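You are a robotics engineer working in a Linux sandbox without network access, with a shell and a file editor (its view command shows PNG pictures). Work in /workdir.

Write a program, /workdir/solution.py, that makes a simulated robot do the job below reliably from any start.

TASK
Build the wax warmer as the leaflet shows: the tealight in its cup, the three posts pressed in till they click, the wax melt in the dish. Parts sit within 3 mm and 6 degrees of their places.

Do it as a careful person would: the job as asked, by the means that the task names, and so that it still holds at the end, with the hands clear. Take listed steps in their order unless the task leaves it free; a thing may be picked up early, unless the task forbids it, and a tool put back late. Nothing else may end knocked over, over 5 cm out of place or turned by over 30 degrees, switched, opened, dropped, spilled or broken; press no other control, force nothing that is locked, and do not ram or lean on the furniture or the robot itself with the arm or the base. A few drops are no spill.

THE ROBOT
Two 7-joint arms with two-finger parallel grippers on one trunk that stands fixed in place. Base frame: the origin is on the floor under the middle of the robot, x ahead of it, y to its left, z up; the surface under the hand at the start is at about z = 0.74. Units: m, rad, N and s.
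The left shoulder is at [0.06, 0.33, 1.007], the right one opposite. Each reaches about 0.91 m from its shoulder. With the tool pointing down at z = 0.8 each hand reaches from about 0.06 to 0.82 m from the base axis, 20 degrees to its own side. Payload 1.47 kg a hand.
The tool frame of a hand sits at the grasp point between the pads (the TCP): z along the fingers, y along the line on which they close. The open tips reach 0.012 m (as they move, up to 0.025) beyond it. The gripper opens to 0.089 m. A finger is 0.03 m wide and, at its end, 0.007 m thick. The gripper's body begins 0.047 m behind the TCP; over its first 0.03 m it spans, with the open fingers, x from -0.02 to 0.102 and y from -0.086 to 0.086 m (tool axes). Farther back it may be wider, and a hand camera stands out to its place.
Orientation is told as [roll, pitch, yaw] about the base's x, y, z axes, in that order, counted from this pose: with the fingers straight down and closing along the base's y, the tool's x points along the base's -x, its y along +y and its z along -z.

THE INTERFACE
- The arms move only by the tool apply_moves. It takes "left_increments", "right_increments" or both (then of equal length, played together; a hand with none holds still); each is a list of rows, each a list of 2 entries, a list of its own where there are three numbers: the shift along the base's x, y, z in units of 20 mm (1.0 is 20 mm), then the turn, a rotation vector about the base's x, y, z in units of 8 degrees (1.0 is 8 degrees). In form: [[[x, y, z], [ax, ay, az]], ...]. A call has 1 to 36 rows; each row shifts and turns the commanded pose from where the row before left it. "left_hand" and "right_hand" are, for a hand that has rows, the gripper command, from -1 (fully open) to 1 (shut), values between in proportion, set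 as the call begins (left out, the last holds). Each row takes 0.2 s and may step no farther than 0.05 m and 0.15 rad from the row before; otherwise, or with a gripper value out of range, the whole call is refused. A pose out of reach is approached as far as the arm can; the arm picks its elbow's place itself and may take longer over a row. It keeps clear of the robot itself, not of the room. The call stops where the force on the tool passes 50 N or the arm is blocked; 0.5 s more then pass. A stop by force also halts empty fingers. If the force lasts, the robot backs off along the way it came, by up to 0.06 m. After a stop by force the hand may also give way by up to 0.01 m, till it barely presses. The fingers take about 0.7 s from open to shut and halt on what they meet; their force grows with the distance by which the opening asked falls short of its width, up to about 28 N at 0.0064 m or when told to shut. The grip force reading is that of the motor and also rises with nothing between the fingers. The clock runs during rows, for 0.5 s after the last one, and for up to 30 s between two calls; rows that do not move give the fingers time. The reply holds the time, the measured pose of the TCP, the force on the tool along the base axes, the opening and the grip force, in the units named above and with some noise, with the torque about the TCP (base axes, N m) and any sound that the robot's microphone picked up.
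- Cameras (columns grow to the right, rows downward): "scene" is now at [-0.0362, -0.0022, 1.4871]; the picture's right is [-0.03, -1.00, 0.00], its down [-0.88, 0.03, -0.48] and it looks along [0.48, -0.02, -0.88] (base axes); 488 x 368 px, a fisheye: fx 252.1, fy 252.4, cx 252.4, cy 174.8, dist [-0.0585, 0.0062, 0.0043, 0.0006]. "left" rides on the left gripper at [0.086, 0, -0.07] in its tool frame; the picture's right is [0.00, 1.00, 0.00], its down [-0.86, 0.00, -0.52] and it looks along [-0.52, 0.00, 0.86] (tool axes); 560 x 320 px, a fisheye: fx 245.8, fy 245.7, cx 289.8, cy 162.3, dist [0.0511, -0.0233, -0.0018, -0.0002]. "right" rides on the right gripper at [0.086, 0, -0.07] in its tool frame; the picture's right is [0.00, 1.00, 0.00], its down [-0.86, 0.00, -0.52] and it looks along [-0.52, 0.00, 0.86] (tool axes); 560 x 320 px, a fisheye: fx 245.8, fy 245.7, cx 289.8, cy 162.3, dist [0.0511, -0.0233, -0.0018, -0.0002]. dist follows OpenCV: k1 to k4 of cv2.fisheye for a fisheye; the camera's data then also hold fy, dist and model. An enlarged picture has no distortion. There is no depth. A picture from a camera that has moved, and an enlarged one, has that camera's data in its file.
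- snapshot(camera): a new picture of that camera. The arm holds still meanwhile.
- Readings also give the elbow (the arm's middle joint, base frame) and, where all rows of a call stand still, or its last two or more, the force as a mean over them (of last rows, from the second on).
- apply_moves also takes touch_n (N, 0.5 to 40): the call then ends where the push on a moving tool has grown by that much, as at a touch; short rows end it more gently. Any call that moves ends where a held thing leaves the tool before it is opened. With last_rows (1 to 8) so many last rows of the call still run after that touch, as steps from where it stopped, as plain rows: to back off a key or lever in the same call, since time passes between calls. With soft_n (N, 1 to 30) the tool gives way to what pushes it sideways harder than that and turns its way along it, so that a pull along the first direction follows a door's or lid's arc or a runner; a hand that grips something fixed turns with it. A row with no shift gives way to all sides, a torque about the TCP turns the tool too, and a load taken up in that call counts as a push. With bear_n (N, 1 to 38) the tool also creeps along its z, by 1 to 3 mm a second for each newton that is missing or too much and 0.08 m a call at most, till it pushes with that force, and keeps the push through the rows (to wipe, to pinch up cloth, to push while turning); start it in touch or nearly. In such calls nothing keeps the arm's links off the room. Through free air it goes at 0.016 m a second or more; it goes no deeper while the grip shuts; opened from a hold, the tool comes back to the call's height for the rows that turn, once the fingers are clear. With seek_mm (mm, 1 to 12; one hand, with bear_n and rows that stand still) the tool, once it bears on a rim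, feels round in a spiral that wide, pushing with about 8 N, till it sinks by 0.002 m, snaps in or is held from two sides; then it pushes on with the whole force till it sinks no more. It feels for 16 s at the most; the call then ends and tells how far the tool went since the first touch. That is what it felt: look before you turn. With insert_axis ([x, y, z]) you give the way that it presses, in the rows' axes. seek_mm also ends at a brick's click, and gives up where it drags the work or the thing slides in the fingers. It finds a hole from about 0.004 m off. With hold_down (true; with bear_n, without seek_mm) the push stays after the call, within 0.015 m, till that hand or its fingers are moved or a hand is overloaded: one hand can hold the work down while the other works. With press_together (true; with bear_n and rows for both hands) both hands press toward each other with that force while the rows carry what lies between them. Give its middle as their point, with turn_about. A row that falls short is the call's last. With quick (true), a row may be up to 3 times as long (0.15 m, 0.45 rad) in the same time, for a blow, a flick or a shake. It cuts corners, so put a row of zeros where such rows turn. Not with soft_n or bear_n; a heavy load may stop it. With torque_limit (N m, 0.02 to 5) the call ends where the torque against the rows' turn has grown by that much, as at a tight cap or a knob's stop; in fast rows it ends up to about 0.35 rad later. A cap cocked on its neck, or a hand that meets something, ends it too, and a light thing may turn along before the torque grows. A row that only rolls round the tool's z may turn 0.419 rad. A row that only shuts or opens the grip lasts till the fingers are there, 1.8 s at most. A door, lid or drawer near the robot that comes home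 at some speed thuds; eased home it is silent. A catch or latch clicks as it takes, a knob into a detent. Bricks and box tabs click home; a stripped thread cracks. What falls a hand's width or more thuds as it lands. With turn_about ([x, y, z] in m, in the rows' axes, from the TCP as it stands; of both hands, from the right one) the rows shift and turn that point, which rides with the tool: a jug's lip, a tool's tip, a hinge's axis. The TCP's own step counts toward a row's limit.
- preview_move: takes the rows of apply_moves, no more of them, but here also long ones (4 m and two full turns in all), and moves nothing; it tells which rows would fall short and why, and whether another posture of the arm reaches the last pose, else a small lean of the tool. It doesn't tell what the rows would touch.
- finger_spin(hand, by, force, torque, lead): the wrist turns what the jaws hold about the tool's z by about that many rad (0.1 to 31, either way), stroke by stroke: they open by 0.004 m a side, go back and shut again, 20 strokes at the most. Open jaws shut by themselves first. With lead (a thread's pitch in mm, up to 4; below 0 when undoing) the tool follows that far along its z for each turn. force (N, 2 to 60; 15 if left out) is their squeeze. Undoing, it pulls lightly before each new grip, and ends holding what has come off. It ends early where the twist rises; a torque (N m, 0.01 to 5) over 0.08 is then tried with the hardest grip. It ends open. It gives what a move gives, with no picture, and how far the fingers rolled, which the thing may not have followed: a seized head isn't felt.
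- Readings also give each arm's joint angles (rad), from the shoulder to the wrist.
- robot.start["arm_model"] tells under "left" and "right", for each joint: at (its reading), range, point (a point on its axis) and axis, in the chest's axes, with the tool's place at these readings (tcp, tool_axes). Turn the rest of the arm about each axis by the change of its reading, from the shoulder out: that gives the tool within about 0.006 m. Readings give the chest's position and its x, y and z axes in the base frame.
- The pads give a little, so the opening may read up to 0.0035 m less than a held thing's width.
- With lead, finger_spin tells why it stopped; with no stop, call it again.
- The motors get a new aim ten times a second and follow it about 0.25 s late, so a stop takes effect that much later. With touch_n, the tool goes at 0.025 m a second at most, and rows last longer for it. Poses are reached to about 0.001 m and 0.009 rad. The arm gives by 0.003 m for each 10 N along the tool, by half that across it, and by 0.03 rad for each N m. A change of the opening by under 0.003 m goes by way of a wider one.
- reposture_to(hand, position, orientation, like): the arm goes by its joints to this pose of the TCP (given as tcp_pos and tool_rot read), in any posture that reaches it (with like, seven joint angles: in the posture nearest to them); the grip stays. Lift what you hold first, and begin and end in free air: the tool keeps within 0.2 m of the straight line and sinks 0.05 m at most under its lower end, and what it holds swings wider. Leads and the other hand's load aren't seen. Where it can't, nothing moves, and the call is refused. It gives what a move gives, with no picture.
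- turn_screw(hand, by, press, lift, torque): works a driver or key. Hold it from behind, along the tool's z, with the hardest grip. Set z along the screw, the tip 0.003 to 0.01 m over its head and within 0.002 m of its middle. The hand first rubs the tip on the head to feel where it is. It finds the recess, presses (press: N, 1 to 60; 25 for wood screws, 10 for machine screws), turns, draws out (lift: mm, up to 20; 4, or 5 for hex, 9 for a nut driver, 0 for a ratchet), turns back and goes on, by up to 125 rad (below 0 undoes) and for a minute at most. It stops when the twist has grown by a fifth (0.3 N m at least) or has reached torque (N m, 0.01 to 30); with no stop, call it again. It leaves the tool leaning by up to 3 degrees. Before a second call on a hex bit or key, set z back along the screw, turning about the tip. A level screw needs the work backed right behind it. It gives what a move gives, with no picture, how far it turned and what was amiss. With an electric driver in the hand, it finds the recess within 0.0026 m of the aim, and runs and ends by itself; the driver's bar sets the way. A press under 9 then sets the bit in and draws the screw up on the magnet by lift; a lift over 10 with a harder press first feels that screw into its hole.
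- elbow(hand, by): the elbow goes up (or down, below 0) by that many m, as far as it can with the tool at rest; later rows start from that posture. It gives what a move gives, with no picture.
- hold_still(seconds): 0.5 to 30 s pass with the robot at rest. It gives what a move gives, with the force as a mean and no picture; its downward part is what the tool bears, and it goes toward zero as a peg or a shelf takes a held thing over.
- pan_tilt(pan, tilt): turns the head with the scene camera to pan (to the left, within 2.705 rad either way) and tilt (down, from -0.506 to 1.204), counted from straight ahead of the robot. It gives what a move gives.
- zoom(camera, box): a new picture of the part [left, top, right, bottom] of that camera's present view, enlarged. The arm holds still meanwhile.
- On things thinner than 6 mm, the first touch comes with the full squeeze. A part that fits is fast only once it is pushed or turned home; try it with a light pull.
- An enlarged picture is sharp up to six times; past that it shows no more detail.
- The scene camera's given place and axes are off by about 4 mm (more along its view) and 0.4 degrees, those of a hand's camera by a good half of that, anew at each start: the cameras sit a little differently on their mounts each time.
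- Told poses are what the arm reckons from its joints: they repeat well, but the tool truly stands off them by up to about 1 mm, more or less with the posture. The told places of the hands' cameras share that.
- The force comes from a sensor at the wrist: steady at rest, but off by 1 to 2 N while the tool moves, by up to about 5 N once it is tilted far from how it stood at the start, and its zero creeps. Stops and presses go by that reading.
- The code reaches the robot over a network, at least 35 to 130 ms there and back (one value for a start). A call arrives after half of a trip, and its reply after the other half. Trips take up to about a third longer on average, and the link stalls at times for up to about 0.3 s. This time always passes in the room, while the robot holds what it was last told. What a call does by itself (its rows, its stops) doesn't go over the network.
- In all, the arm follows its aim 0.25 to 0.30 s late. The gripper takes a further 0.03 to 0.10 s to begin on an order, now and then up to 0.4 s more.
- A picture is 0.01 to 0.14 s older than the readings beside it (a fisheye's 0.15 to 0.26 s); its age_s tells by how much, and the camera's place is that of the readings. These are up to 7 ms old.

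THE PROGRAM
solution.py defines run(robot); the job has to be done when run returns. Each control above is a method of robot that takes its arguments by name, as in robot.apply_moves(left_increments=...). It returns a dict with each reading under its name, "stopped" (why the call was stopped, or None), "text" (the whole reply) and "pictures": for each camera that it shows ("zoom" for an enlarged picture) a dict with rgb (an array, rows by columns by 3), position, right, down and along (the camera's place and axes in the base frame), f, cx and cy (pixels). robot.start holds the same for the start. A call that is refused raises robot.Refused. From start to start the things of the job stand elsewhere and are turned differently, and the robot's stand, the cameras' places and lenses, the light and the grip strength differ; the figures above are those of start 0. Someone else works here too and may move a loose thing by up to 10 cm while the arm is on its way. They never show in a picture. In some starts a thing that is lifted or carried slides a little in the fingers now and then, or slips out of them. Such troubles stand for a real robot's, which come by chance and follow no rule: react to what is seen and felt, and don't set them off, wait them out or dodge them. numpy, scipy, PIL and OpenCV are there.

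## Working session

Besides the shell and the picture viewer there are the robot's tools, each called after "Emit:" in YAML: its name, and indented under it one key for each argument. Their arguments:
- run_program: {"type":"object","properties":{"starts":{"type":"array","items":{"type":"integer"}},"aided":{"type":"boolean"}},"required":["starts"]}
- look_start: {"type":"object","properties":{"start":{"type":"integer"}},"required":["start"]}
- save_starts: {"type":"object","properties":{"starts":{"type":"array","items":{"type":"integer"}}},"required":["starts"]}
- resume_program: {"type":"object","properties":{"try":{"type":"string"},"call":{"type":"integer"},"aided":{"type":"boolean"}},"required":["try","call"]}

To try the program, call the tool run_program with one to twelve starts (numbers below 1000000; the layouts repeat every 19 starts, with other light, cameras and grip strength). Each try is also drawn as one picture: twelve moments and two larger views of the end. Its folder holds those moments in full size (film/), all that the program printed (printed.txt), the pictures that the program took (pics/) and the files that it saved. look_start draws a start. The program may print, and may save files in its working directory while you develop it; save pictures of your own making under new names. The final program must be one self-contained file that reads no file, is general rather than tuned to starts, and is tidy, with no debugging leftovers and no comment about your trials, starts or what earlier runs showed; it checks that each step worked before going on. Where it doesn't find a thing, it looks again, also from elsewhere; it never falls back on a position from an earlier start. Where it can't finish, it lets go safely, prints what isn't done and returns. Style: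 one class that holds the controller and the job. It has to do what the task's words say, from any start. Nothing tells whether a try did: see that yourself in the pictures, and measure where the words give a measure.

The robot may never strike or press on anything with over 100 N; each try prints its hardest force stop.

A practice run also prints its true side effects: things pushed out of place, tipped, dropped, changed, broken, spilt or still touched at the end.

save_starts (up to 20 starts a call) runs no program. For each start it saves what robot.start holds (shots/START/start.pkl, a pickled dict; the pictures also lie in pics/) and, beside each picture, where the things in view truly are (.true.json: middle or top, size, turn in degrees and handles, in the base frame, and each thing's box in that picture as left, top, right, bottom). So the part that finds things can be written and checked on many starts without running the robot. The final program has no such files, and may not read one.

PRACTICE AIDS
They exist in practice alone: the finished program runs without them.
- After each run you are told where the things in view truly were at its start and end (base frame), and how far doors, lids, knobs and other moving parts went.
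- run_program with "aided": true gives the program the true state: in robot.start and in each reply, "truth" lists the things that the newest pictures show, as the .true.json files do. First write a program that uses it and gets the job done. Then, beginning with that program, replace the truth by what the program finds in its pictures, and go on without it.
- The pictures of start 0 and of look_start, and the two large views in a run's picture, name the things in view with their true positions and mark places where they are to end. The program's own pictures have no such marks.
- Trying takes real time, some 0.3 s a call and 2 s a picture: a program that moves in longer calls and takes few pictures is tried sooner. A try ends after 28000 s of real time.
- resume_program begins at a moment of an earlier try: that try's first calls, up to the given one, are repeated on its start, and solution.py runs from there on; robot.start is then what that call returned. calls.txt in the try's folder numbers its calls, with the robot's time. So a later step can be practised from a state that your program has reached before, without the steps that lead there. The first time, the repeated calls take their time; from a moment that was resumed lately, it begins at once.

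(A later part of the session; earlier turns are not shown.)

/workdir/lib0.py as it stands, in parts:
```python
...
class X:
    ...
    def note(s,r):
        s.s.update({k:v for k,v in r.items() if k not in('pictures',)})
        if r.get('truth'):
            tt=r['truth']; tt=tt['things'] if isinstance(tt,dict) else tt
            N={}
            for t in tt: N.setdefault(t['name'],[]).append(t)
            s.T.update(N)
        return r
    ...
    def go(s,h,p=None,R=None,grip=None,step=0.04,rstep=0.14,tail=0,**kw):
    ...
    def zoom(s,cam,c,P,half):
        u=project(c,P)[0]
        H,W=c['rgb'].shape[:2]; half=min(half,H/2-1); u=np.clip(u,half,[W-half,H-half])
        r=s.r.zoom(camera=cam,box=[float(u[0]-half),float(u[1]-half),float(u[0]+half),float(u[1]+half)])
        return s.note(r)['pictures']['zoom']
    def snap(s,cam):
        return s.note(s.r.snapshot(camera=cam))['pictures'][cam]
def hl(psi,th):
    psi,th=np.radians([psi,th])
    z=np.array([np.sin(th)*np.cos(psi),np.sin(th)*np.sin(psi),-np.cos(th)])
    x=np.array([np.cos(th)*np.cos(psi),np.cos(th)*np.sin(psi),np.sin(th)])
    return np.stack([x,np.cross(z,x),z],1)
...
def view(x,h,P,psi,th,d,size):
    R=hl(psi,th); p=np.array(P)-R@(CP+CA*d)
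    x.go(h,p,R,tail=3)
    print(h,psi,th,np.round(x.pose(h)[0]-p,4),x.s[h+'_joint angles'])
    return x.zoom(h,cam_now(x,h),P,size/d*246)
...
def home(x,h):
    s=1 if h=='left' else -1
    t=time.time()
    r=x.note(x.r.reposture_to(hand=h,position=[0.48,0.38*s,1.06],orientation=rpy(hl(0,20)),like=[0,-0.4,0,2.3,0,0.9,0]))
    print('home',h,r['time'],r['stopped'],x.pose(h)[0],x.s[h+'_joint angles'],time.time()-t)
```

View /workdir/pics/m.png

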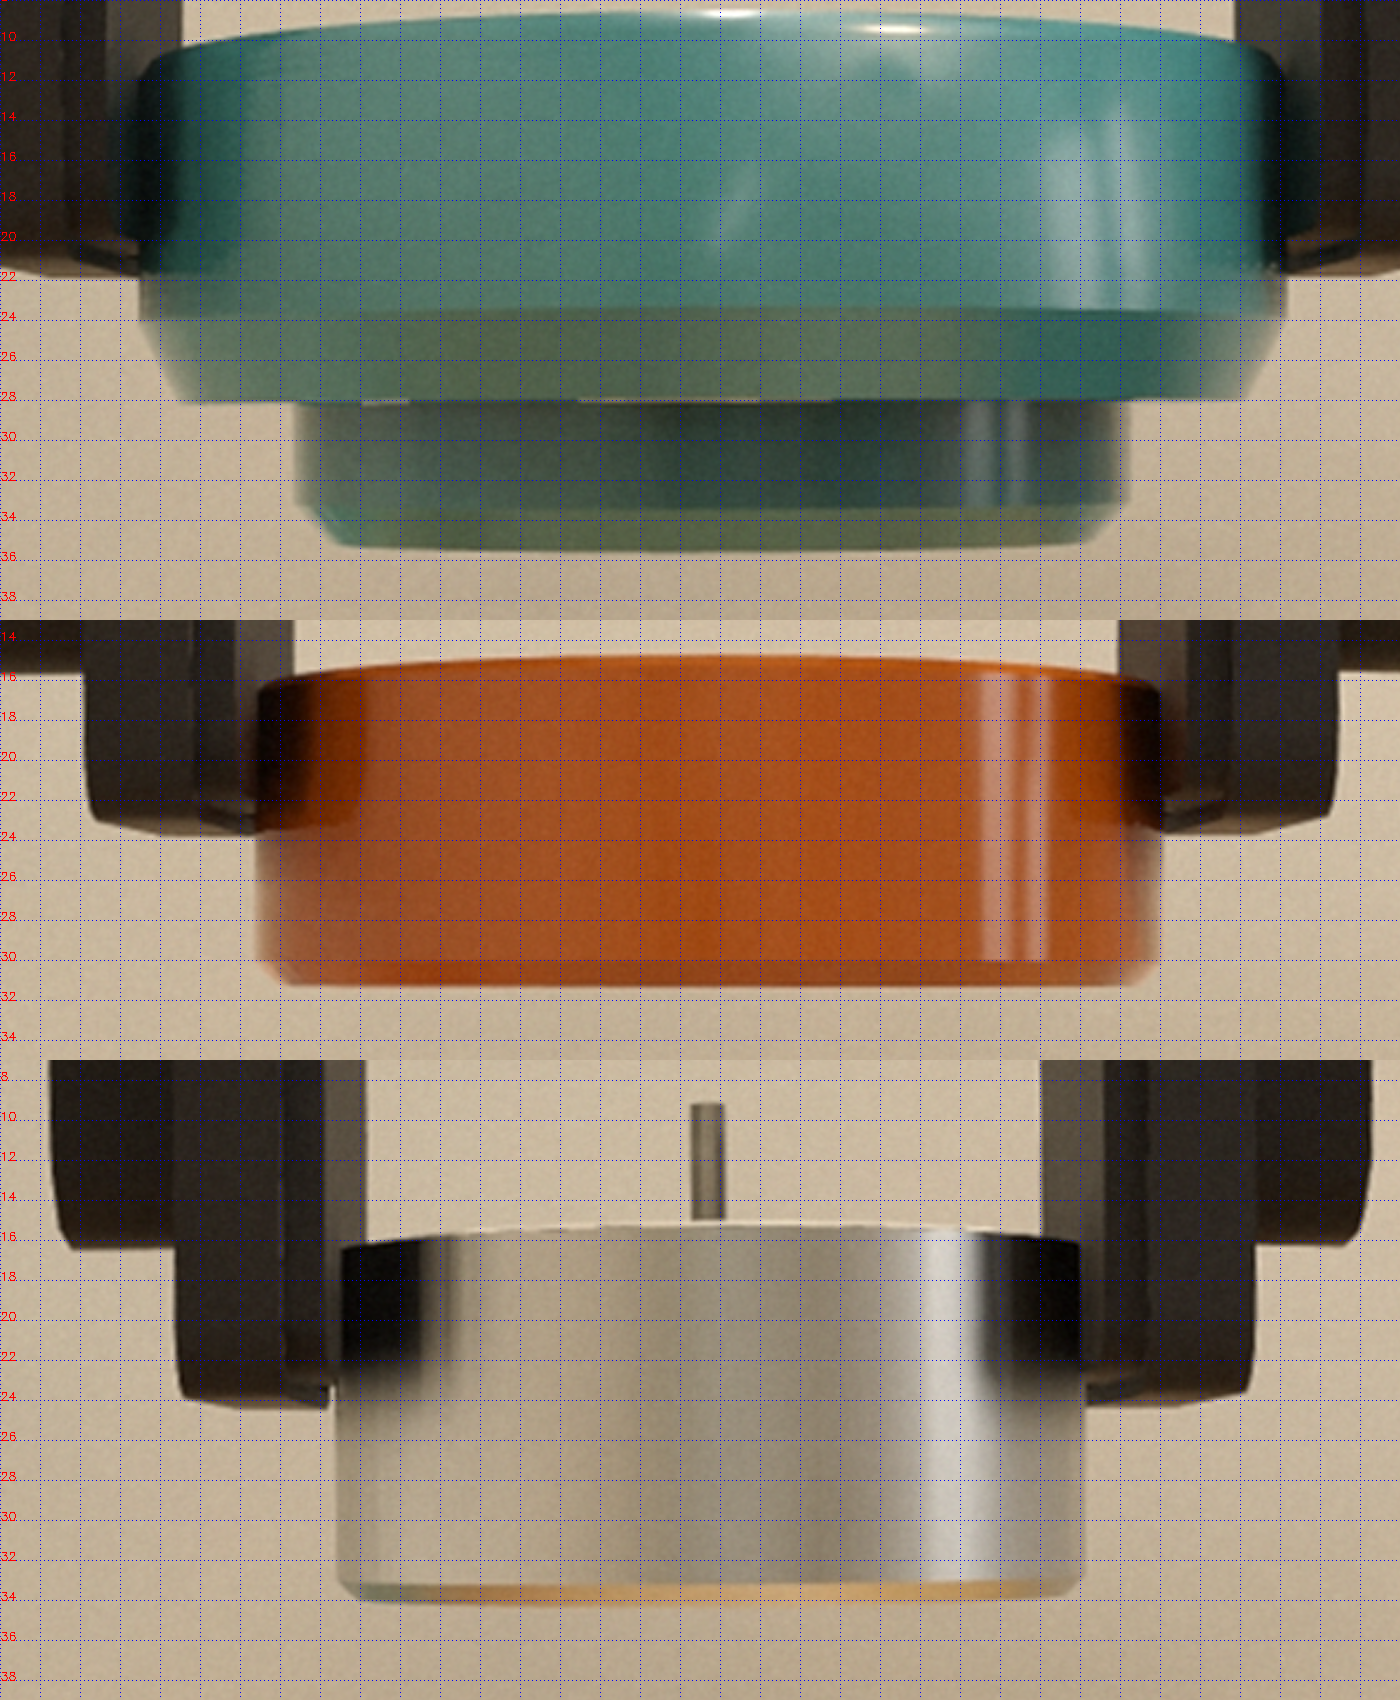

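```bash
mkdir -p /workdir/src; cd /workdir; cat > src/a_geom.py <<'E'
"""Builds the wax warmer: cup, tealight, three posts, ring, dish and wax melt, in that order.

Poses are 4 x 4 matrices in the base frame. A part's origin is the middle of its underside and
its z is its axis. Lengths are in m, except in the shape tables, which are in mm.
"""
from types import SimpleNamespace as Record

import cv2
import numpy as np
from scipy import ndimage
from scipy.spatial.transform import Rotation

MM = 0.001
UP = np.array([0.0, 0.0, 1.0])
TABLE_Z = 0.74
BOARD_THICKNESS = 0.009


# ---------------------------------------------------------------------------- poses

def pose(position=(0, 0, 0), turn=(0, 0, 0)):
    """A pose from a position and either a rotation vector or a rotation matrix."""
    result = np.eye(4)
    result[:3, :3] = turn if np.ndim(turn) == 2 else Rotation.from_rotvec(turn).as_matrix()
    result[:3, 3] = position
    return result


def inverse(frame):
    return pose(-frame[:3, :3].T @ frame[:3, 3], frame[:3, :3].T)


def transform(frame, points):
    return np.asarray(points) @ frame[:3, :3].T + frame[:3, 3]


def shifted(frame, shift):
    return pose(frame[:3, 3] + shift, frame[:3, :3])


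def difference(start, end):
    """The shift and the rotation vector, in base axes, that lead from one pose to another."""
    turn = Rotation.from_matrix(end[:3, :3] @ start[:3, :3].T).as_rotvec()
    return end[:3, 3] - start[:3, 3], turn


def between(start, end, share):
    shift, turn = difference(start, end)
    return pose(start[:3, 3] + share * shift, pose(turn=share * turn)[:3, :3] @ start[:3, :3])


def unit(vectors):
    return vectors / (np.linalg.norm(vectors, axis=-1, keepdims=True) + 1e-12)


def angle(first, second):
    return np.degrees(np.arccos(np.clip(np.dot(first, second), -1, 1)))


def pointed(frame, axis):
    """The pose turned the shortest way so that its z lies along the axis."""
    turn = unit(np.cross(frame[:3, 2], axis) + 1e-9 * frame[:3, 0]) * np.radians(angle(frame[:3, 2], axis))
    return pose(frame[:3, 3], pose(turn=turn)[:3, :3] @ frame[:3, :3])


def yawed(degrees):
    return pose(turn=UP * np.radians(degrees))


def hand_pose(position, heading, lean):
    """A tool pose with the camera toward the heading and the fingers leaning that way (degrees)."""
    tipped = pose(turn=(0, -np.radians(lean), 0)) @ pose(turn=(np.pi, 0, 0))
    return pose(position) @ yawed(heading) @ tipped
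E
cat > src/c_cam.py <<'E'


# ---------------------------------------------------------------------------- pictures

def make_view(picture, correction=np.eye(4)):
    """A picture with its camera; the correction is the camera's true pose in its told frame."""
    axes = np.stack([picture["right"], picture["down"], picture["along"]], axis=1)
    told = pose(picture["position"], Rotation.from_matrix(axes).as_matrix())
    return Record(
        rgb=cv2.GaussianBlur(np.asarray(picture["rgb"], np.float32), (0, 0), 0.7),
        frame=told @ correction,
        focal=np.array([picture["f"], picture.get("fy", picture["f"])]),
        centre=np.array([picture["cx"], picture["cy"]]),
        dist=np.array(picture["dist"]) if picture.get("model") == "fisheye" else None,
        screens=[], slack=0.0)


def project(view, points):
    local = transform(inverse(view.frame), points)
    if view.dist is None:
        return local[..., :2] / local[..., 2:] * view.focal + view.centre
    radius = np.linalg.norm(local[..., :2], axis=-1, keepdims=True) + 1e-12
    off_axis = np.arctan2(radius, local[..., 2:])
    bent = off_axis * np.polyval([*view.dist[::-1], 1], np.minimum(off_axis, 1.4) ** 2)
    return local[..., :2] / radius * bent * view.focal + view.centre


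def on_level(view, pixel, height):
    """The point at a height that a pixel of an enlarged picture shows."""
    ray = view.frame[:3, :3] @ np.append((pixel - view.centre) / view.focal, 1)
    return view.frame[:3, 3] + ray * (height - view.frame[2, 3]) / ray[2]


def pixel_size(view, point):
    return abs(transform(inverse(view.frame), point)[2]) / view.focal[0]


def sample(image, pixels):
    """The image's values at an array of pixels."""
    flat = np.asarray(pixels, np.float32).reshape(len(pixels), -1, 2)
    values = cv2.remap(image, flat, None, cv2.INTER_LINEAR, borderMode=cv2.BORDER_REPLICATE)
    return values.reshape(pixels.shape[:-1] + image.shape[2:])


def in_picture(view, pixels, margin=3):
    return np.all((pixels > margin) & (pixels < np.array(view.rgb.shape[1::-1]) - margin), axis=-1)
E
cat > measure.py <<'E'
import pickle,sys
exec(open('src/a_geom.py').read()); exec(open('src/c_cam.py').read())
from scipy.optimize import minimize
out,T0=pickle.load(open('runs/007_start7/top.pkl','rb'))
ims=[]
for name in ['warmer base','three-armed ring']:
    ims.append(np.hstack([p['rgb'] for p in out[name]]))
ims[1]=(255*(ims[1]/255.)**0.6).astype(np.uint8)
cv2.imwrite('pics/m.png',np.vstack(ims)[...,::-1])
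# radial edge profile in the straight-down view
a=np.linspace(0,2*np.pi,180,endpoint=False); D=np.stack([np.cos(a),np.sin(a),0*a],1)
def radial(v,c,rs):
    s=sample(v.rgb,project(v,c+D[:,None]*rs[None,:,None]))
    g=np.linalg.norm(np.gradient(s,axis=1),axis=-1)/(s.mean(-1)+20)
    return np.median(g,0)
def show(name,c,rs,rng=0.005):
    v=make_view(out[name][1]); c=np.array(c)
    f=lambda d:-(radial(v,c+[*d,0],rs)**2).sum()
    best=min(((x,y) for x in np.arange(-rng,rng,0.0004) for y in np.arange(-rng,rng,0.0004)),key=f)
    d=minimize(f,best,method='Nelder-Mead',options=dict(xatol=1e-6,initial_simplex=np.array(best)+[[0,0],[2e-4,0],[0,2e-4]])).x
    g=radial(v,c+[*d,0],rs)
    pk=[(round(rs[i]*1000,2),round(g[i]*100,1)) for i in range(2,len(rs)-2) if g[i]==g[i-2:i+3].max() and g[i]>0.15*g.max()]
    print(name,np.round(c+[*d,0],4),np.round(d*1000,1),'dist',round(v.frame[2,3]-c[2],4),[(float(a),round(float(b),1)) for a,b in pk])
    return c+[*d,0]
for name,h in [('melt dish',.024),('amber candle cup',.015),('white tealight',.018),('flower wax melt',.013),('warmer base',.024),('three-armed ring',.010)]:
    t=T0[name][0]; c=[*t['centre'][:2],t['foot_top_z'][0]+h]
    v=make_view(out[name][1])
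    if 'ring' in name: c=on_level(v,np.array([295,236]),c[2]); print(t,c)
    c=show(name,c,np.arange(0.012,0.065 if 'base' in name else 0.031,0.0001))
    if 'base' in name:
        S=[show(name,on_level(v,np.array(u),0.78),np.arange(0.003,0.011,0.0001),0.002) for u in [(306,108),(118,358),(432,398)]]
    elif 'ring' in name:
        S=[show(name,on_level(v,np.array(u),0.75),np.arange(0.002,0.011,0.0001),0.002) for u in [(150,100),(486,178),(250,428)]]
    else: continue
    S=np.array(S); e=S-S.mean(0); print(np.linalg.norm(e,axis=1),np.degrees(np.arctan2(e[:,1],e[:,0])),t['yaw'])
E
python measure.py
```

```text
melt dish [ 0.3947 -0.0524  0.764 ] [-1.3 -1.4] dist 0.1978 [(19.7, 38.1), (25.7, 32.4), (28.2, 19.7)]
amber candle cup [ 0.5551 -0.0959  0.764 ] [-1.9 -1.9] dist 0.2018 [(18.2, 16.4), (18.6, 11.9), (19.5, 8.4), (21.0, 24.2), (22.4, 21.2), (22.8, 12.3)]
white tealight [ 0.5261 -0.2254  0.767 ] [-1.9 -1.4] dist 0.2039 [(18.1, 8.8), (19.0, 42.7)]
flower wax melt [ 0.437  -0.1343  0.753 ] [-2.  -2.3] dist 0.2059 [(16.9, 6.7), (18.0, 1.0)]
warmer base [0.5696 0.0753 0.764 ] [-2.4 -1.7] dist 0.205 [(24.2, 9.5), (25.8, 16.7), (27.1, 10.7), (27.7, 5.6), (63.0, 5.0)]
warmer base [0.6134 0.0705 0.78  ] [0.5 0. ] dist 0.189 [(5.4, 6.8), (6.9, 12.2), (8.5, 9.5)]
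warmer base [0.5523 0.1156 0.78  ] [-0.1  0.2] dist 0.189 [(5.3, 5.5), (6.8, 19.0), (8.2, 11.2)]
warmer base [0.5437 0.0401 0.78  ] [0.4 0.3] dist 0.189 [(5.3, 5.2), (6.9, 19.4), (8.3, 14.4)]
[0.04385174 0.04385535 0.04393353] [  -6.42243355  113.45685484 -126.47870854] -97.0
{'name': 'three-armed ring', 'centre': [0.385, 0.19, 0.745], 'size': [0.092, 0.082, 0.01], 'yaw': 77.0, 'tilt': 0, 'foot_top_z': [0.74, 0.75]} [0.39378371 0.18609492 0.75      ]
three-armed ring [0.3939 0.1862 0.75  ] [0.2 0.1] dist 0.205 [(21.1, 10.1), (21.4, 9.0), (22.0, 10.2), (22.9, 18.1), (26.7, 10.2), (27.2, 22.0)]
three-armed ring [0.4235 0.2183 0.75  ] [0.1 0.1] dist 0.205 [(3.5, 9.0), (4.2, 14.4), (7.1, 10.7), (7.6, 23.2)]
three-armed ring [0.407  0.1445 0.75  ] [0.1 0.3] dist 0.205 [(3.5, 9.2), (4.2, 15.2), (7.1, 11.8), (7.7, 22.5)]
three-armed ring [0.3514 0.1958 0.75  ] [0.  0.2] dist 0.205 [(3.6, 17.3), (4.4, 15.9), (7.1, 12.3), (7.7, 20.8)]
[0.04363786 0.04367188 0.04360991] [ 47.39999388 -72.66815236 167.32719121] 77.0
```

View /workdir/pics/m.png

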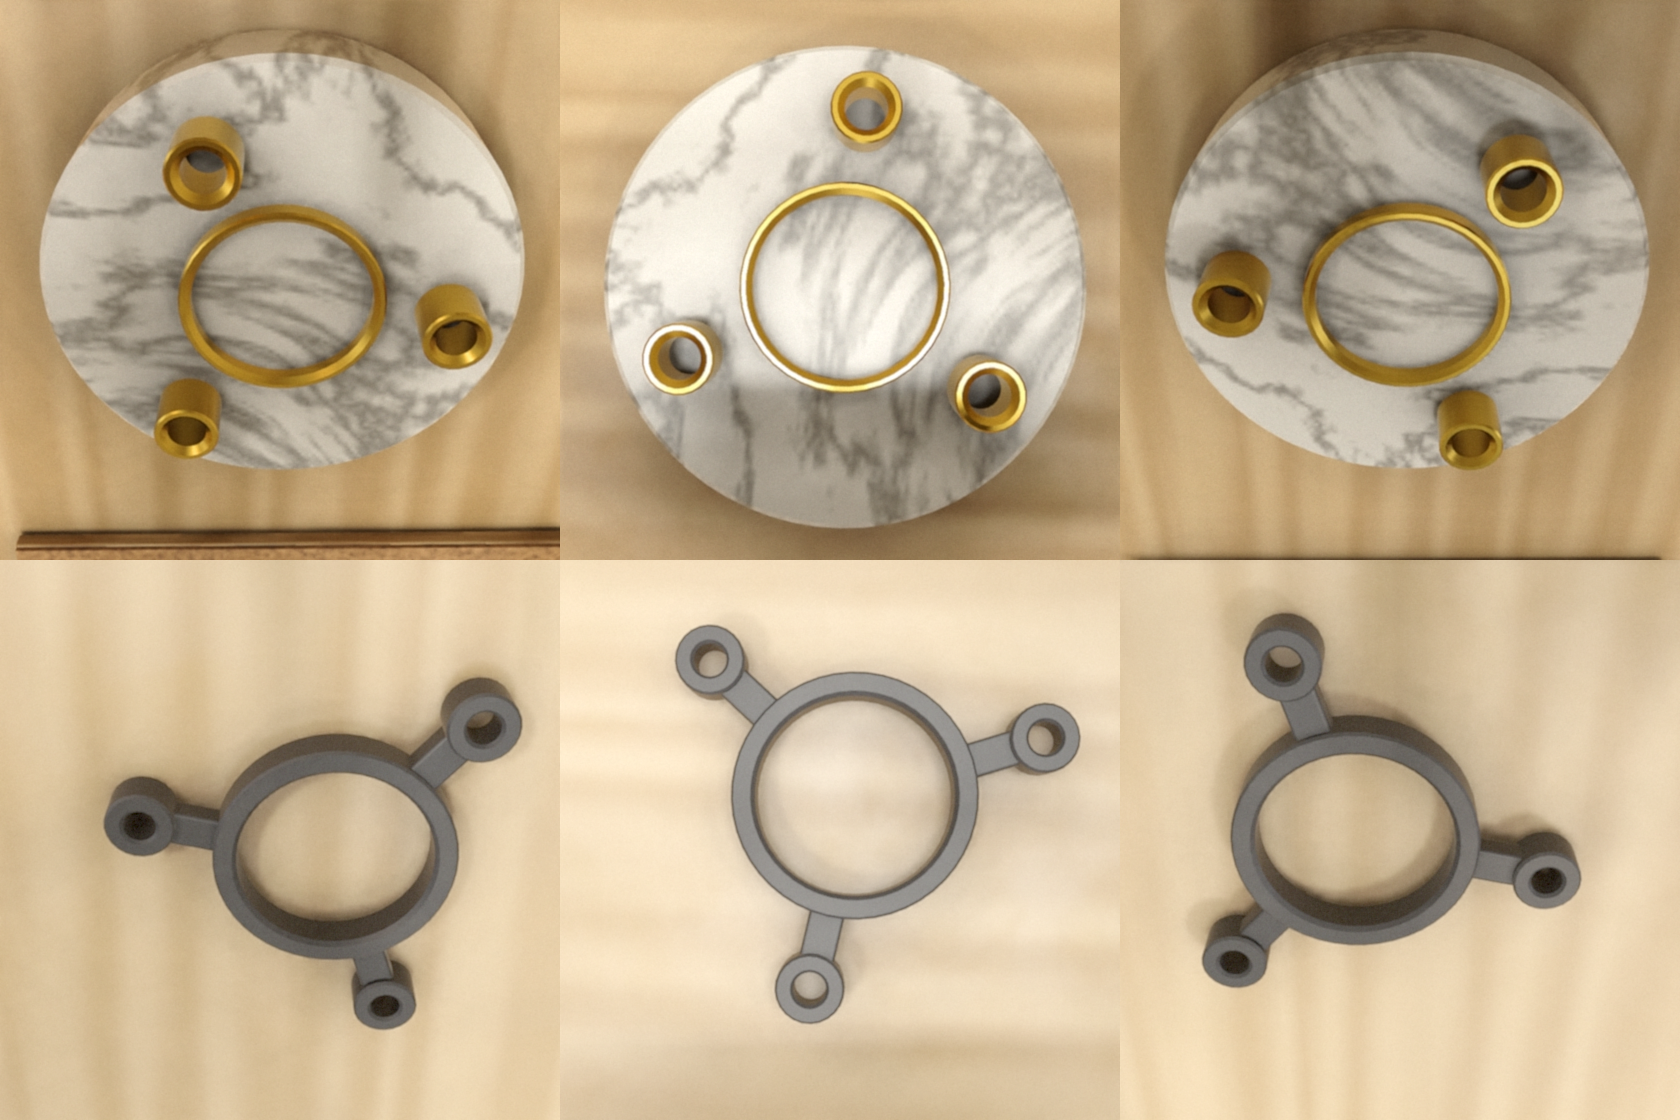

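```bash
cd /workdir; cat > m2.py <<'E'
import pickle,sys
exec(open('src/a_geom.py').read()); exec(open('src/c_cam.py').read())
out,T0=pickle.load(open('runs/007_start7/top.pkl','rb'))
v=make_view(out['flower wax melt'][1]); c=np.array([0.437,-0.1343,0.753])
a=np.radians(np.arange(0,360,2.5)); D=np.stack([np.cos(a),np.sin(a),0*a],1); rs=np.arange(0.014,0.019,0.00002)
s=sample(v.rgb,project(v,c+D[:,None]*rs[None,:,None])); m=(s[...,0]+s[...,2]-2*s[...,1])
r=rs[np.argmax(m<(m[:,:1]+m[:,-1:])/2,1)]*1000
print(np.round(r.reshape(8,-1).mean(0),2),T0['flower wax melt'])
from PIL import Image
Image.open('runs/003_start1/pics/010_zoom.png').crop((140,195,290,345)).resize((750,750),Image.BICUBIC).save('pics/m.png')
E
python m2.py
```

```text
[16.97 16.96 16.93 16.87 16.8  16.71 16.61 16.5  16.39 16.35 16.46 16.57
 16.68 16.76 16.85 16.91 16.95 16.97] [{'name': 'flower wax melt', 'centre': [0.439, -0.132, 0.749], 'size': [0.034, 0.034, 0.018], 'yaw': 44.0, 'tilt': 0, 'foot_top_z': [0.74, 0.758]}]
```

View /workdir/pics/m.png

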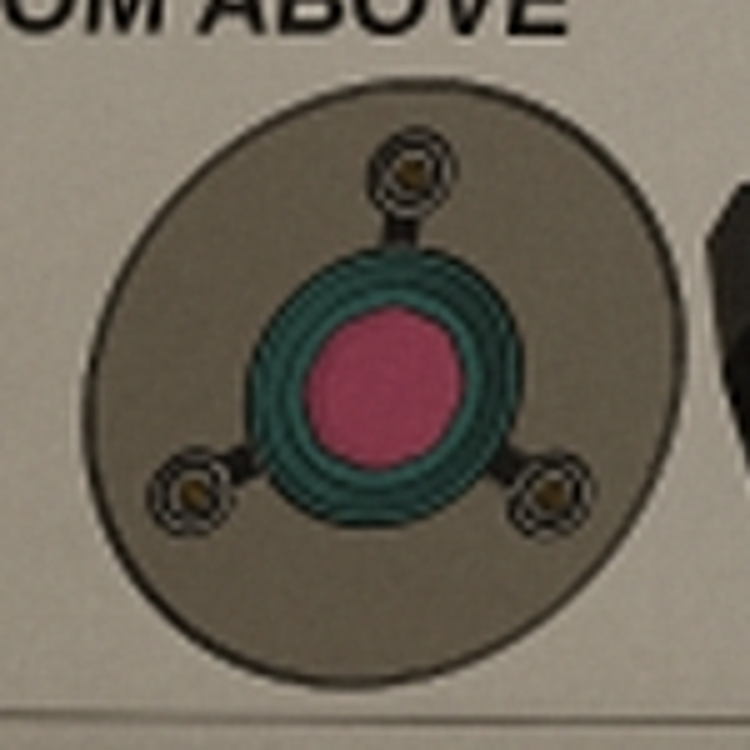

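```bash
cd /workdir; cat > src/b_shapes.py <<'E'


# ---------------------------------------------------------------------------- shapes

GRID_MM = 0.25
GRID_MARGIN_MM = 30


def lathe(profile, edges, places=((0, 0, 0),), ripple=0.0):
    """Solids of revolution: an (r, z) outline, its corners that show as edges, where copies stand."""
    profile = np.array(profile, float)
    rows, columns = ((profile.max(axis=0)[::-1] + 2 * GRID_MARGIN_MM) / GRID_MM).astype(int)
    free = np.ones((rows, columns), np.uint8)
    cv2.fillPoly(free, [np.round((profile + (0, GRID_MARGIN_MM)) / GRID_MM).astype(np.int32)], 0)
    grid = (ndimage.distance_transform_edt(free) - ndimage.distance_transform_edt(1 - free)) * GRID_MM * MM
    return [Record(profile=profile * MM, edges=edges, grid=grid, ripple=ripple * MM, at=np.array(at) * MM)
            for at in places]


def placed(shape, offset):
    return [Record(**{**vars(solid), "at": solid.at + offset}) for solid in shape]


def triple(radius, height):
    return [(radius * np.cos(turn), radius * np.sin(turn), height) for turn in np.radians([0, 120, 240])]


SHAPES = {
    "base": (lathe([(0, 0), (63, 0), (63, 22.5), (61.5, 24), (0, 24)], [2])
             + lathe([(24, 0), (27.5, 0), (27.5, 3.5), (27, 4), (25.5, 4), (24, 2.5)], [0, 1, 2, 5], [(0, 0, 24)])
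             + lathe([(5.4, 0), (9, 0), (9, 15.4), (8.4, 16), (6.9, 16), (5.4, 14.5)], [1, 2, 4, 5], triple(44, 24))),
    "cup": lathe([(0, 0), (21.8, 0), (23, 1.2), (23, 14.4), (22.4, 15), (21, 15), (19.7, 13.5), (19.7, 3), (0, 3)],
                 [2, 3, 5, 6, 7]),
    "tealight": lathe([(0, 0), (18, 0), (19, 1), (19, 18), (0.9, 18.5), (0.9, 25), (0, 25)], [2, 3]),
    "post": lathe([(0, 0), (4, 0), (5, 1), (5, 78), (3, 78), (3, 87), (1, 91), (0, 91)], [2, 3, 4, 6]),
    "ring": (lathe([(21.7, 0), (27.5, 0), (27.5, 8.5), (27, 9), (23, 9), (21.7, 7.5)], [0, 1, 2, 5])
             + lathe([(4.5, 0), (7.8, 0), (7.8, 9.5), (7.2, 10), (4.3, 10), (3.5, 9), (3.5, 1)], [1, 2, 5], triple(44, 0))
             + lathe([(0, 0), (4, 0), (4, 7), (0, 7)], [], triple(29, 0) + triple(34, 0))),
    "dish": lathe([(0, 0), (19, 0), (21, 2), (21, 7), (26.5, 7), (29, 11.3), (29, 23.2), (28.3, 24), (25.8, 24),
                   (21, 11), (0, 11)], [1, 4, 5, 7, 8, 9]),
    "melt": lathe([(0, 0), (17, 0), (17, 13), (10, 16.5), (0, 18)], [1, 2], ripple=0.7),
    "holder": lathe([(6, 0), (11, 0), (11, 20), (6, 20)], [1, 2, 3]),
}


def distance_to(shape, points):
    """The distance from points in a part's frame to its surface, below zero inside it."""
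    result = np.full(points.shape[:-1], np.inf)
    for solid in shape:
        radius = np.hypot(points[..., 0] - solid.at[0], points[..., 1] - solid.at[1])
        height = points[..., 2] - solid.at[2] + GRID_MARGIN_MM * MM
        row = np.clip(height / (GRID_MM * MM) + 0.5, 0, solid.grid.shape[0] - 1).astype(int)
        column = np.clip(radius / (GRID_MM * MM) + 0.5, 0, solid.grid.shape[1] - 1).astype(int)
        result = np.minimum(result, solid.grid[row, column])
    return result


def circle_edge(solid, corner):
    radius, height = solid.profile[corner]
    turns = np.linspace(0, 2 * np.pi, int(16 * np.sqrt(radius / MM)), endpoint=False)

    def at(turn):
        reach = radius - solid.ripple * (1 - np.abs(np.cos(4 * turn)))
        return np.stack([reach * np.cos(turn), reach * np.sin(turn), np.full_like(turn, height)], axis=1)

    return at(turns) + solid.at, unit(at(turns + 0.01) - at(turns - 0.01))


def side_edges(solid, eye):
    """The straight lines along which the outer walls turn away from the eye."""
    eye = eye - solid.at
    for low, high in zip(solid.profile, solid.profile[1:]):
        widening, rise = high - low
        if rise < 3.5 * MM:
            continue
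        cosine = (low[0] + widening / rise * (eye[2] - low[1])) / (np.hypot(eye[0], eye[1]) + 1e-9)
        for side in (-1, 1) if abs(cosine) < 1 else ():
            turn = np.arctan2(eye[1], eye[0]) + side * np.arccos(cosine)
            rim = low + np.linspace(0.1, 0.9, int(2 + rise / (3 * MM)))[:, None] * (high - low)
            rim[:, 0] -= solid.ripple / 3
            points = np.stack([rim[:, 0] * np.cos(turn), rim[:, 0] * np.sin(turn), rim[:, 1]], axis=1)
            yield points + solid.at, np.tile(unit(points[-1] - points[0]), (len(points), 1))


def outline(shape, eye):
    """Points and tangents of the edges that show from the eye, all in the part's frame."""
    pieces = [circle_edge(solid, corner) for solid in shape for corner in solid.edges]
    pieces += [edge for solid in shape if solid.edges for edge in side_edges(solid, eye)]
    points, tangents = (np.concatenate(column) for column in zip(*pieces))
    shows = ~behind_shape(shape, points, eye)
    return points[shows], tangents[shows]


def behind_shape(shape, points, eye):
    hidden = np.zeros(len(points), bool)
    rays = unit(eye - points)
    for solid in shape:
        radius, height = solid.profile.max(axis=0)
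        enter, leave = span_in_box(solid.at - (radius, radius, 0), solid.at + (radius, radius, height), points, rays)
        meets = (leave > enter + 0.5 * MM) & ~hidden
        steps = enter[meets, None] + (leave - enter)[meets, None] * np.linspace(0.02, 0.98, 24)
        along = points[meets, None] + steps[..., None] * rays[meets, None]
        hidden[meets] = distance_to([solid], along).min(axis=1) < -0.4 * MM
    return hidden


def span_in_box(low, high, points, rays):
    """How far along each ray it enters and leaves a box; it misses where it leaves first."""
    rays = np.where(np.abs(rays) < 1e-9, 1e-9, rays)
    first, second = (low - points) / rays, (high - points) / rays
    return np.maximum(np.minimum(first, second).max(axis=1), 0), np.maximum(first, second).min(axis=1)
E
cat > src/d_fit.py <<'E'


# ---------------------------------------------------------------------------- fitting shapes to pictures

def edge_strength(change, colour):
    """From 0 to 1: how much a change per pixel looks like an edge; hue counts more than shade."""
    shade = np.sum(change * unit(colour + 8), axis=-1) ** 2
    hue = np.sum(change ** 2, axis=-1) - shade
    contrast = np.sqrt(shade + 9 * np.maximum(hue, 0)) / (np.linalg.norm(colour, axis=-1) + 40)
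    return contrast ** 1.5 / (contrast ** 1.5 + 0.05 ** 1.5)


def seen_edges(shape, frame, view):
    """The part's edge points that the view shows: base-frame points, pixels and pixel normals."""
    eye = view.frame[:3, 3]
    points, tangents = outline(shape, transform(inverse(frame), eye))
    points, tangents = transform(frame, points), tangents @ frame[:3, :3].T
    pixels = project(view, points)
    shows = in_picture(view, pixels)
    for screen in view.screens:
        shows &= ~screen(points, eye)
    along = unit(project(view, points + 1e-4 * tangents) - pixels)
    return points[shows], pixels[shows], along[shows][:, ::-1] * (1, -1)


def edge_peaks(view, pixels, normals, reach):
    """Offsets and strengths of the picture's edges along each normal, within reach pixels."""
    steps = np.arange(-reach - 2, reach + 3)
    sideways = (normals[:, ::-1] * (1, -1))[:, None, None] * np.array([-3, -1.5, 0, 1.5, 3])[:, None]
    line = pixels[:, None] + steps[:, None] * normals[:, None]
    colours = sample(view.rgb, line[:, :, None] + sideways).mean(axis=2)
    change = (colours[:, 2:] - colours[:, :-2]) / 2
    strength = edge_strength(change, ndimage.uniform_filter1d(colours, 9, axis=1)[:, 1:-1])
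    before, middle, after = strength[:, :-2], strength[:, 1:-1], strength[:, 2:]
    peak = (middle >= before) & (middle > after)
    fraction = np.clip((after - before) / (2 * (2 * middle - before - after) + 1e-9), -0.5, 0.5)
    return steps[2:-2] + fraction, middle * peak


def freedom(shift, turn, axes=np.eye(3)):
    """Columns of shift and turn (mm and degrees, along the axes) by which a guess may be off."""
    sizes = np.concatenate([np.broadcast_to(shift, 3) * MM, np.radians(np.broadcast_to(turn, 3))])
    return np.kron(np.eye(2), axes) * sizes


def twisted(frame, twist, pivot):
    return pose(pivot + twist[:3], twist[3:]) @ pose(-pivot) @ frame


def refine(shape, start, view, leeway, prior=None, pivot=None, widths=(6, 3, 1.5, 1)):
    """Fits a pose to the edges of a view. Gives the pose and the share of its edges found."""
    prior = start if prior is None else prior
    anchor = np.zeros(3) if pivot is None else transform(inverse(prior), pivot)
    stiffness = np.linalg.inv(leeway @ leeway.T)
    frame, score = start, 0.0
    for width in widths:
        points, pixels, normals = seen_edges(shape, frame, view)
        if len(points) < 15:
            return frame, 0.0
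        offsets, strengths = edge_peaks(view, pixels, normals, int(2.5 * width) + 2)
        slope = np.stack([np.sum((project(view, points + 1e-5 * axis) - pixels) * normals, axis=1) / 1e-5
                          for axis in np.eye(3)], axis=1)
        middle = transform(frame, anchor)
        jacobian = np.hstack([slope, np.cross(points - middle, slope)])
        moved = np.concatenate([middle - transform(prior, anchor), difference(prior, frame)[1]])
        twist = np.zeros(6)
        for spread in width * np.geomspace(1, 0.6, 6):
            match = strengths ** 2 * np.exp(-0.5 * ((offsets - (jacobian @ twist)[:, None]) / spread) ** 2)
            total = match.sum(axis=1) + 1e-9
            weighted = jacobian.T * (total / (total + 0.1) / (3 * spread ** 2 + 1))
            twist = np.linalg.solve(weighted @ jacobian + stiffness,
                                    weighted @ ((match * offsets).sum(axis=1) / total) - stiffness @ moved)
        frame = twisted(frame, twist, middle)
        misses = (offsets - (jacobian @ twist)[:, None]) / max(0.8, 0.25 * MM / pixel_size(view, middle))
        score = float(np.mean(np.max(strengths * np.exp(-0.5 * misses ** 2), axis=1)))
    return frame, score
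E
cat > dev.py <<'E'
import pickle,sys,glob,time,json
for f in sorted(glob.glob('/workdir/src/[a-f]_*.py')): exec(compile(open(f).read(),f,'exec'))
np.set_printoptions(precision=4,suppress=True,linewidth=200)
def draw(view,items,scale=1,gamma=1):
    im=(255*(np.clip(view.rgb,0,255)/255)**gamma).astype(np.uint8)
    im=cv2.resize(im,None,fx=scale,fy=scale,interpolation=cv2.INTER_CUBIC)
    for k,(sh,fr) in enumerate(items):
        _,px,n=seen_edges(sh,fr,view)
        for p in px: cv2.circle(im,tuple(int(a) for a in np.round(((p+0.5)*scale-0.5)*16)),16,[(0,255,0),(0,0,255),(255,0,0)][k%3],-1,cv2.LINE_AA,4)
    return im
def sheet(ims,cols,name='pics/m.png',size=None):
    if size: ims=[cv2.resize(i,(size,size),interpolation=cv2.INTER_AREA) for i in ims]
    ims=list(ims)+[ims[0]*0]*(-len(ims)%cols)
    cv2.imwrite(name,np.vstack([np.hstack(ims[i:i+cols]) for i in range(0,len(ims),cols)])[...,::-1])
NAMES={'warmer base':'base','amber candle cup':'cup','white tealight':'tealight','three-armed ring':'ring','melt dish':'dish','flower wax melt':'melt','brass post':'post'}
def true_pose(t):
    k=NAMES[t['name']]; F=pose(t['centre'])@yawed(t['yaw']+(90 if k in('base','ring') else 0))
    return F@pose((-0.011 if k=='ring' else 0,0,-t['size'][2]/2))
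E
cat > m3.py <<'E'
from dev import *
from scipy.optimize import least_squares
out,T0=pickle.load(open('runs/007_start7/top.pkl','rb'))
names=list(out)
corr=np.eye(4)
F={}
for n in names:
    for i,p in enumerate(out[n]):
        v=make_view(p); g=true_pose(T0[n][0]); sh=SHAPES[NAMES[n]]
        g=shifted(g,v.frame[:3,:3]@[0.0017,0.0019,0])
        t=time.time(); F[n,i],s=refine(sh,g,v,freedom(3,[.3,.3,3]),widths=(10,6,3,1.5,1,1))
        print(n,i,round(s,2),v.frame[:3,:3].T@(F[n,i][:3,3]-true_pose(T0[n][0])[:3,3])*1000,round(time.time()-t,3))
pickle.dump(F,open('F.pkl','wb'))
sheet([draw(make_view(out[n][0]),[(SHAPES[NAMES[n]],F[n,0])],1,0.7) for n in names],3)
E
python m3.py
```

```text
melt dish 0 0.68 [1.0347 1.3404 0.0948] 0.028
melt dish 1 0.88 [1.5201 1.4357 0.6029] 0.023
melt dish 2 0.76 [1.4156 0.8862 0.2137] 0.027
flower wax melt 0 0.66 [0.9215 1.7044 0.344 ] 0.011
flower wax melt 1 0.8 [2.2794 1.9643 0.2004] 0.01
flower wax melt 2 0.68 [ 1.5631  0.4268 -0.1237] 0.011
amber candle cup 0 0.64 [0.46   1.8169 0.1943] 0.029
amber candle cup 1 0.71 [ 1.8733  1.9307 -0.1297] 0.026
amber candle cup 2 0.67 [ 1.6567  1.1675 -0.3248] 0.038
white tealight 0 0.67 [0.5431 1.3514 0.2741] 0.022
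white tealight 1 0.87 [ 1.3417  1.9075 -0.2735] 0.018
white tealight 2 0.81 [1.8774 1.2145 0.7353] 0.022
warmer base 0 0.34 [ 0.274   2.5305 -0.6932] 0.11
warmer base 1 0.52 [2.011  2.8544 0.5284] 0.104
warmer base 2 0.35 [ 2.2214  1.7152 -0.4814] 0.107
three-armed ring 0 0.54 [0.7849 1.38   0.8261] 0.07
three-armed ring 1 0.58 [1.3125 1.7238 0.8505] 0.066
three-armed ring 2 0.58 [1.2059 1.1869 1.0624] 0.055
```

View /workdir/pics/m.png

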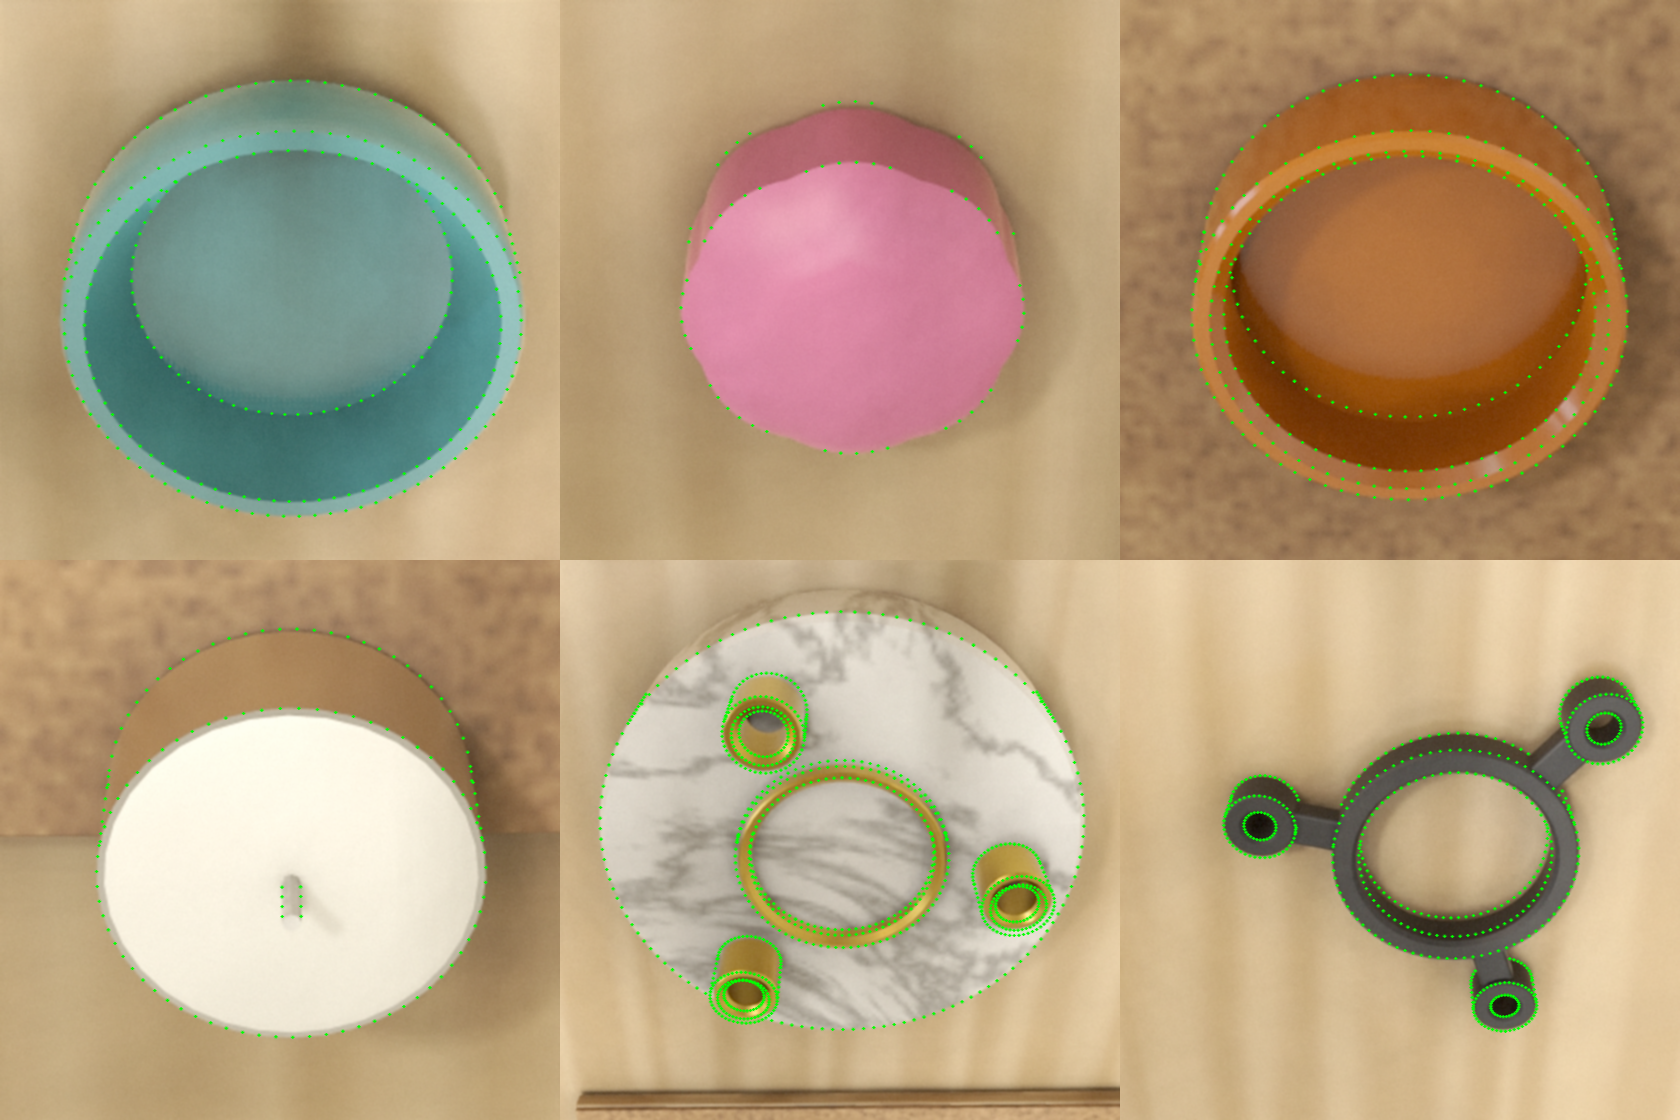

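```bash
cd /workdir; sed -i 's/position=\[0.48,0.38\*s,1.06\],orientation=rpy(hl(0,20))/position=[0.50,0.42*s,1.08],orientation=rpy(hl(0,35))/' lib0.py; cat lib0.py > solution.py; cat >> solution.py <<'E'
def run(robot):
    x=X(robot); D={}
    home(x,'left'); home(x,'right')
    x.note(robot.pan_tilt(pan=0,tilt=0.85))
    c=x.snap('scene'); D['scene']=c
    T0={k:[dict(t) for t in v] for k,v in x.T.items()}; D['T']=T0
    D['tiles']=[x.zoom('scene',c,[0.56,y,0.75],72) for y in (0.33,-0.02,-0.37)]
    D['parts']=[]
    for name in ['warmer base','amber candle cup','white tealight','three-armed ring','melt dish','flower wax melt']:
        D['parts'].append((name,x.zoom('scene',c,T0[name][0]['centre'],40)))
    D['parts'].append(('brass post',x.zoom('scene',c,np.mean([t['centre'] for t in T0['brass post']],0),40)))
    for h in ('left','right'):
        D['fing',h]=(x.note(robot.zoom(camera=h,box=[150,140,430,320]))['pictures']['zoom'],x.pose(h),x.s[h+'_grip_width'])
    B=np.array(T0['warmer base'][0]['centre'])
    if B[0]<0.52:
        for h in ('left','right'):
            s=1 if h=='left' else -1
            D['base',h]=[]
            for psi,th in [(-40*s,0),(60*s,0),(-40*s,45),(-140*s,0),(-200*s,0)]:
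                z=view(x,h,B,psi,th,0.22 if th else 0.215,0.066); D['base',h].append((z,x.pose(h)))
            x.go(h,x.pose(h)[0]+[0,0,0.08],hl(-40*s,0))
            if h=='left':
                P=np.mean([t['centre'] for t in T0['brass post']],0); D['post']=[]
                for psi,th in [(-90,0),(0,0),(80,0)]:
                    z=view(x,h,P,psi,th,0.2,0.05); D['post'].append((z,x.pose(h)))
            x.go(h,[0.5,0.35*s,1.05],hl(0,20)); home(x,h)
    D['T1']=x.T
    pickle.dump(D,open('d.pkl','wb'))
E
```

```text
(no output)
```

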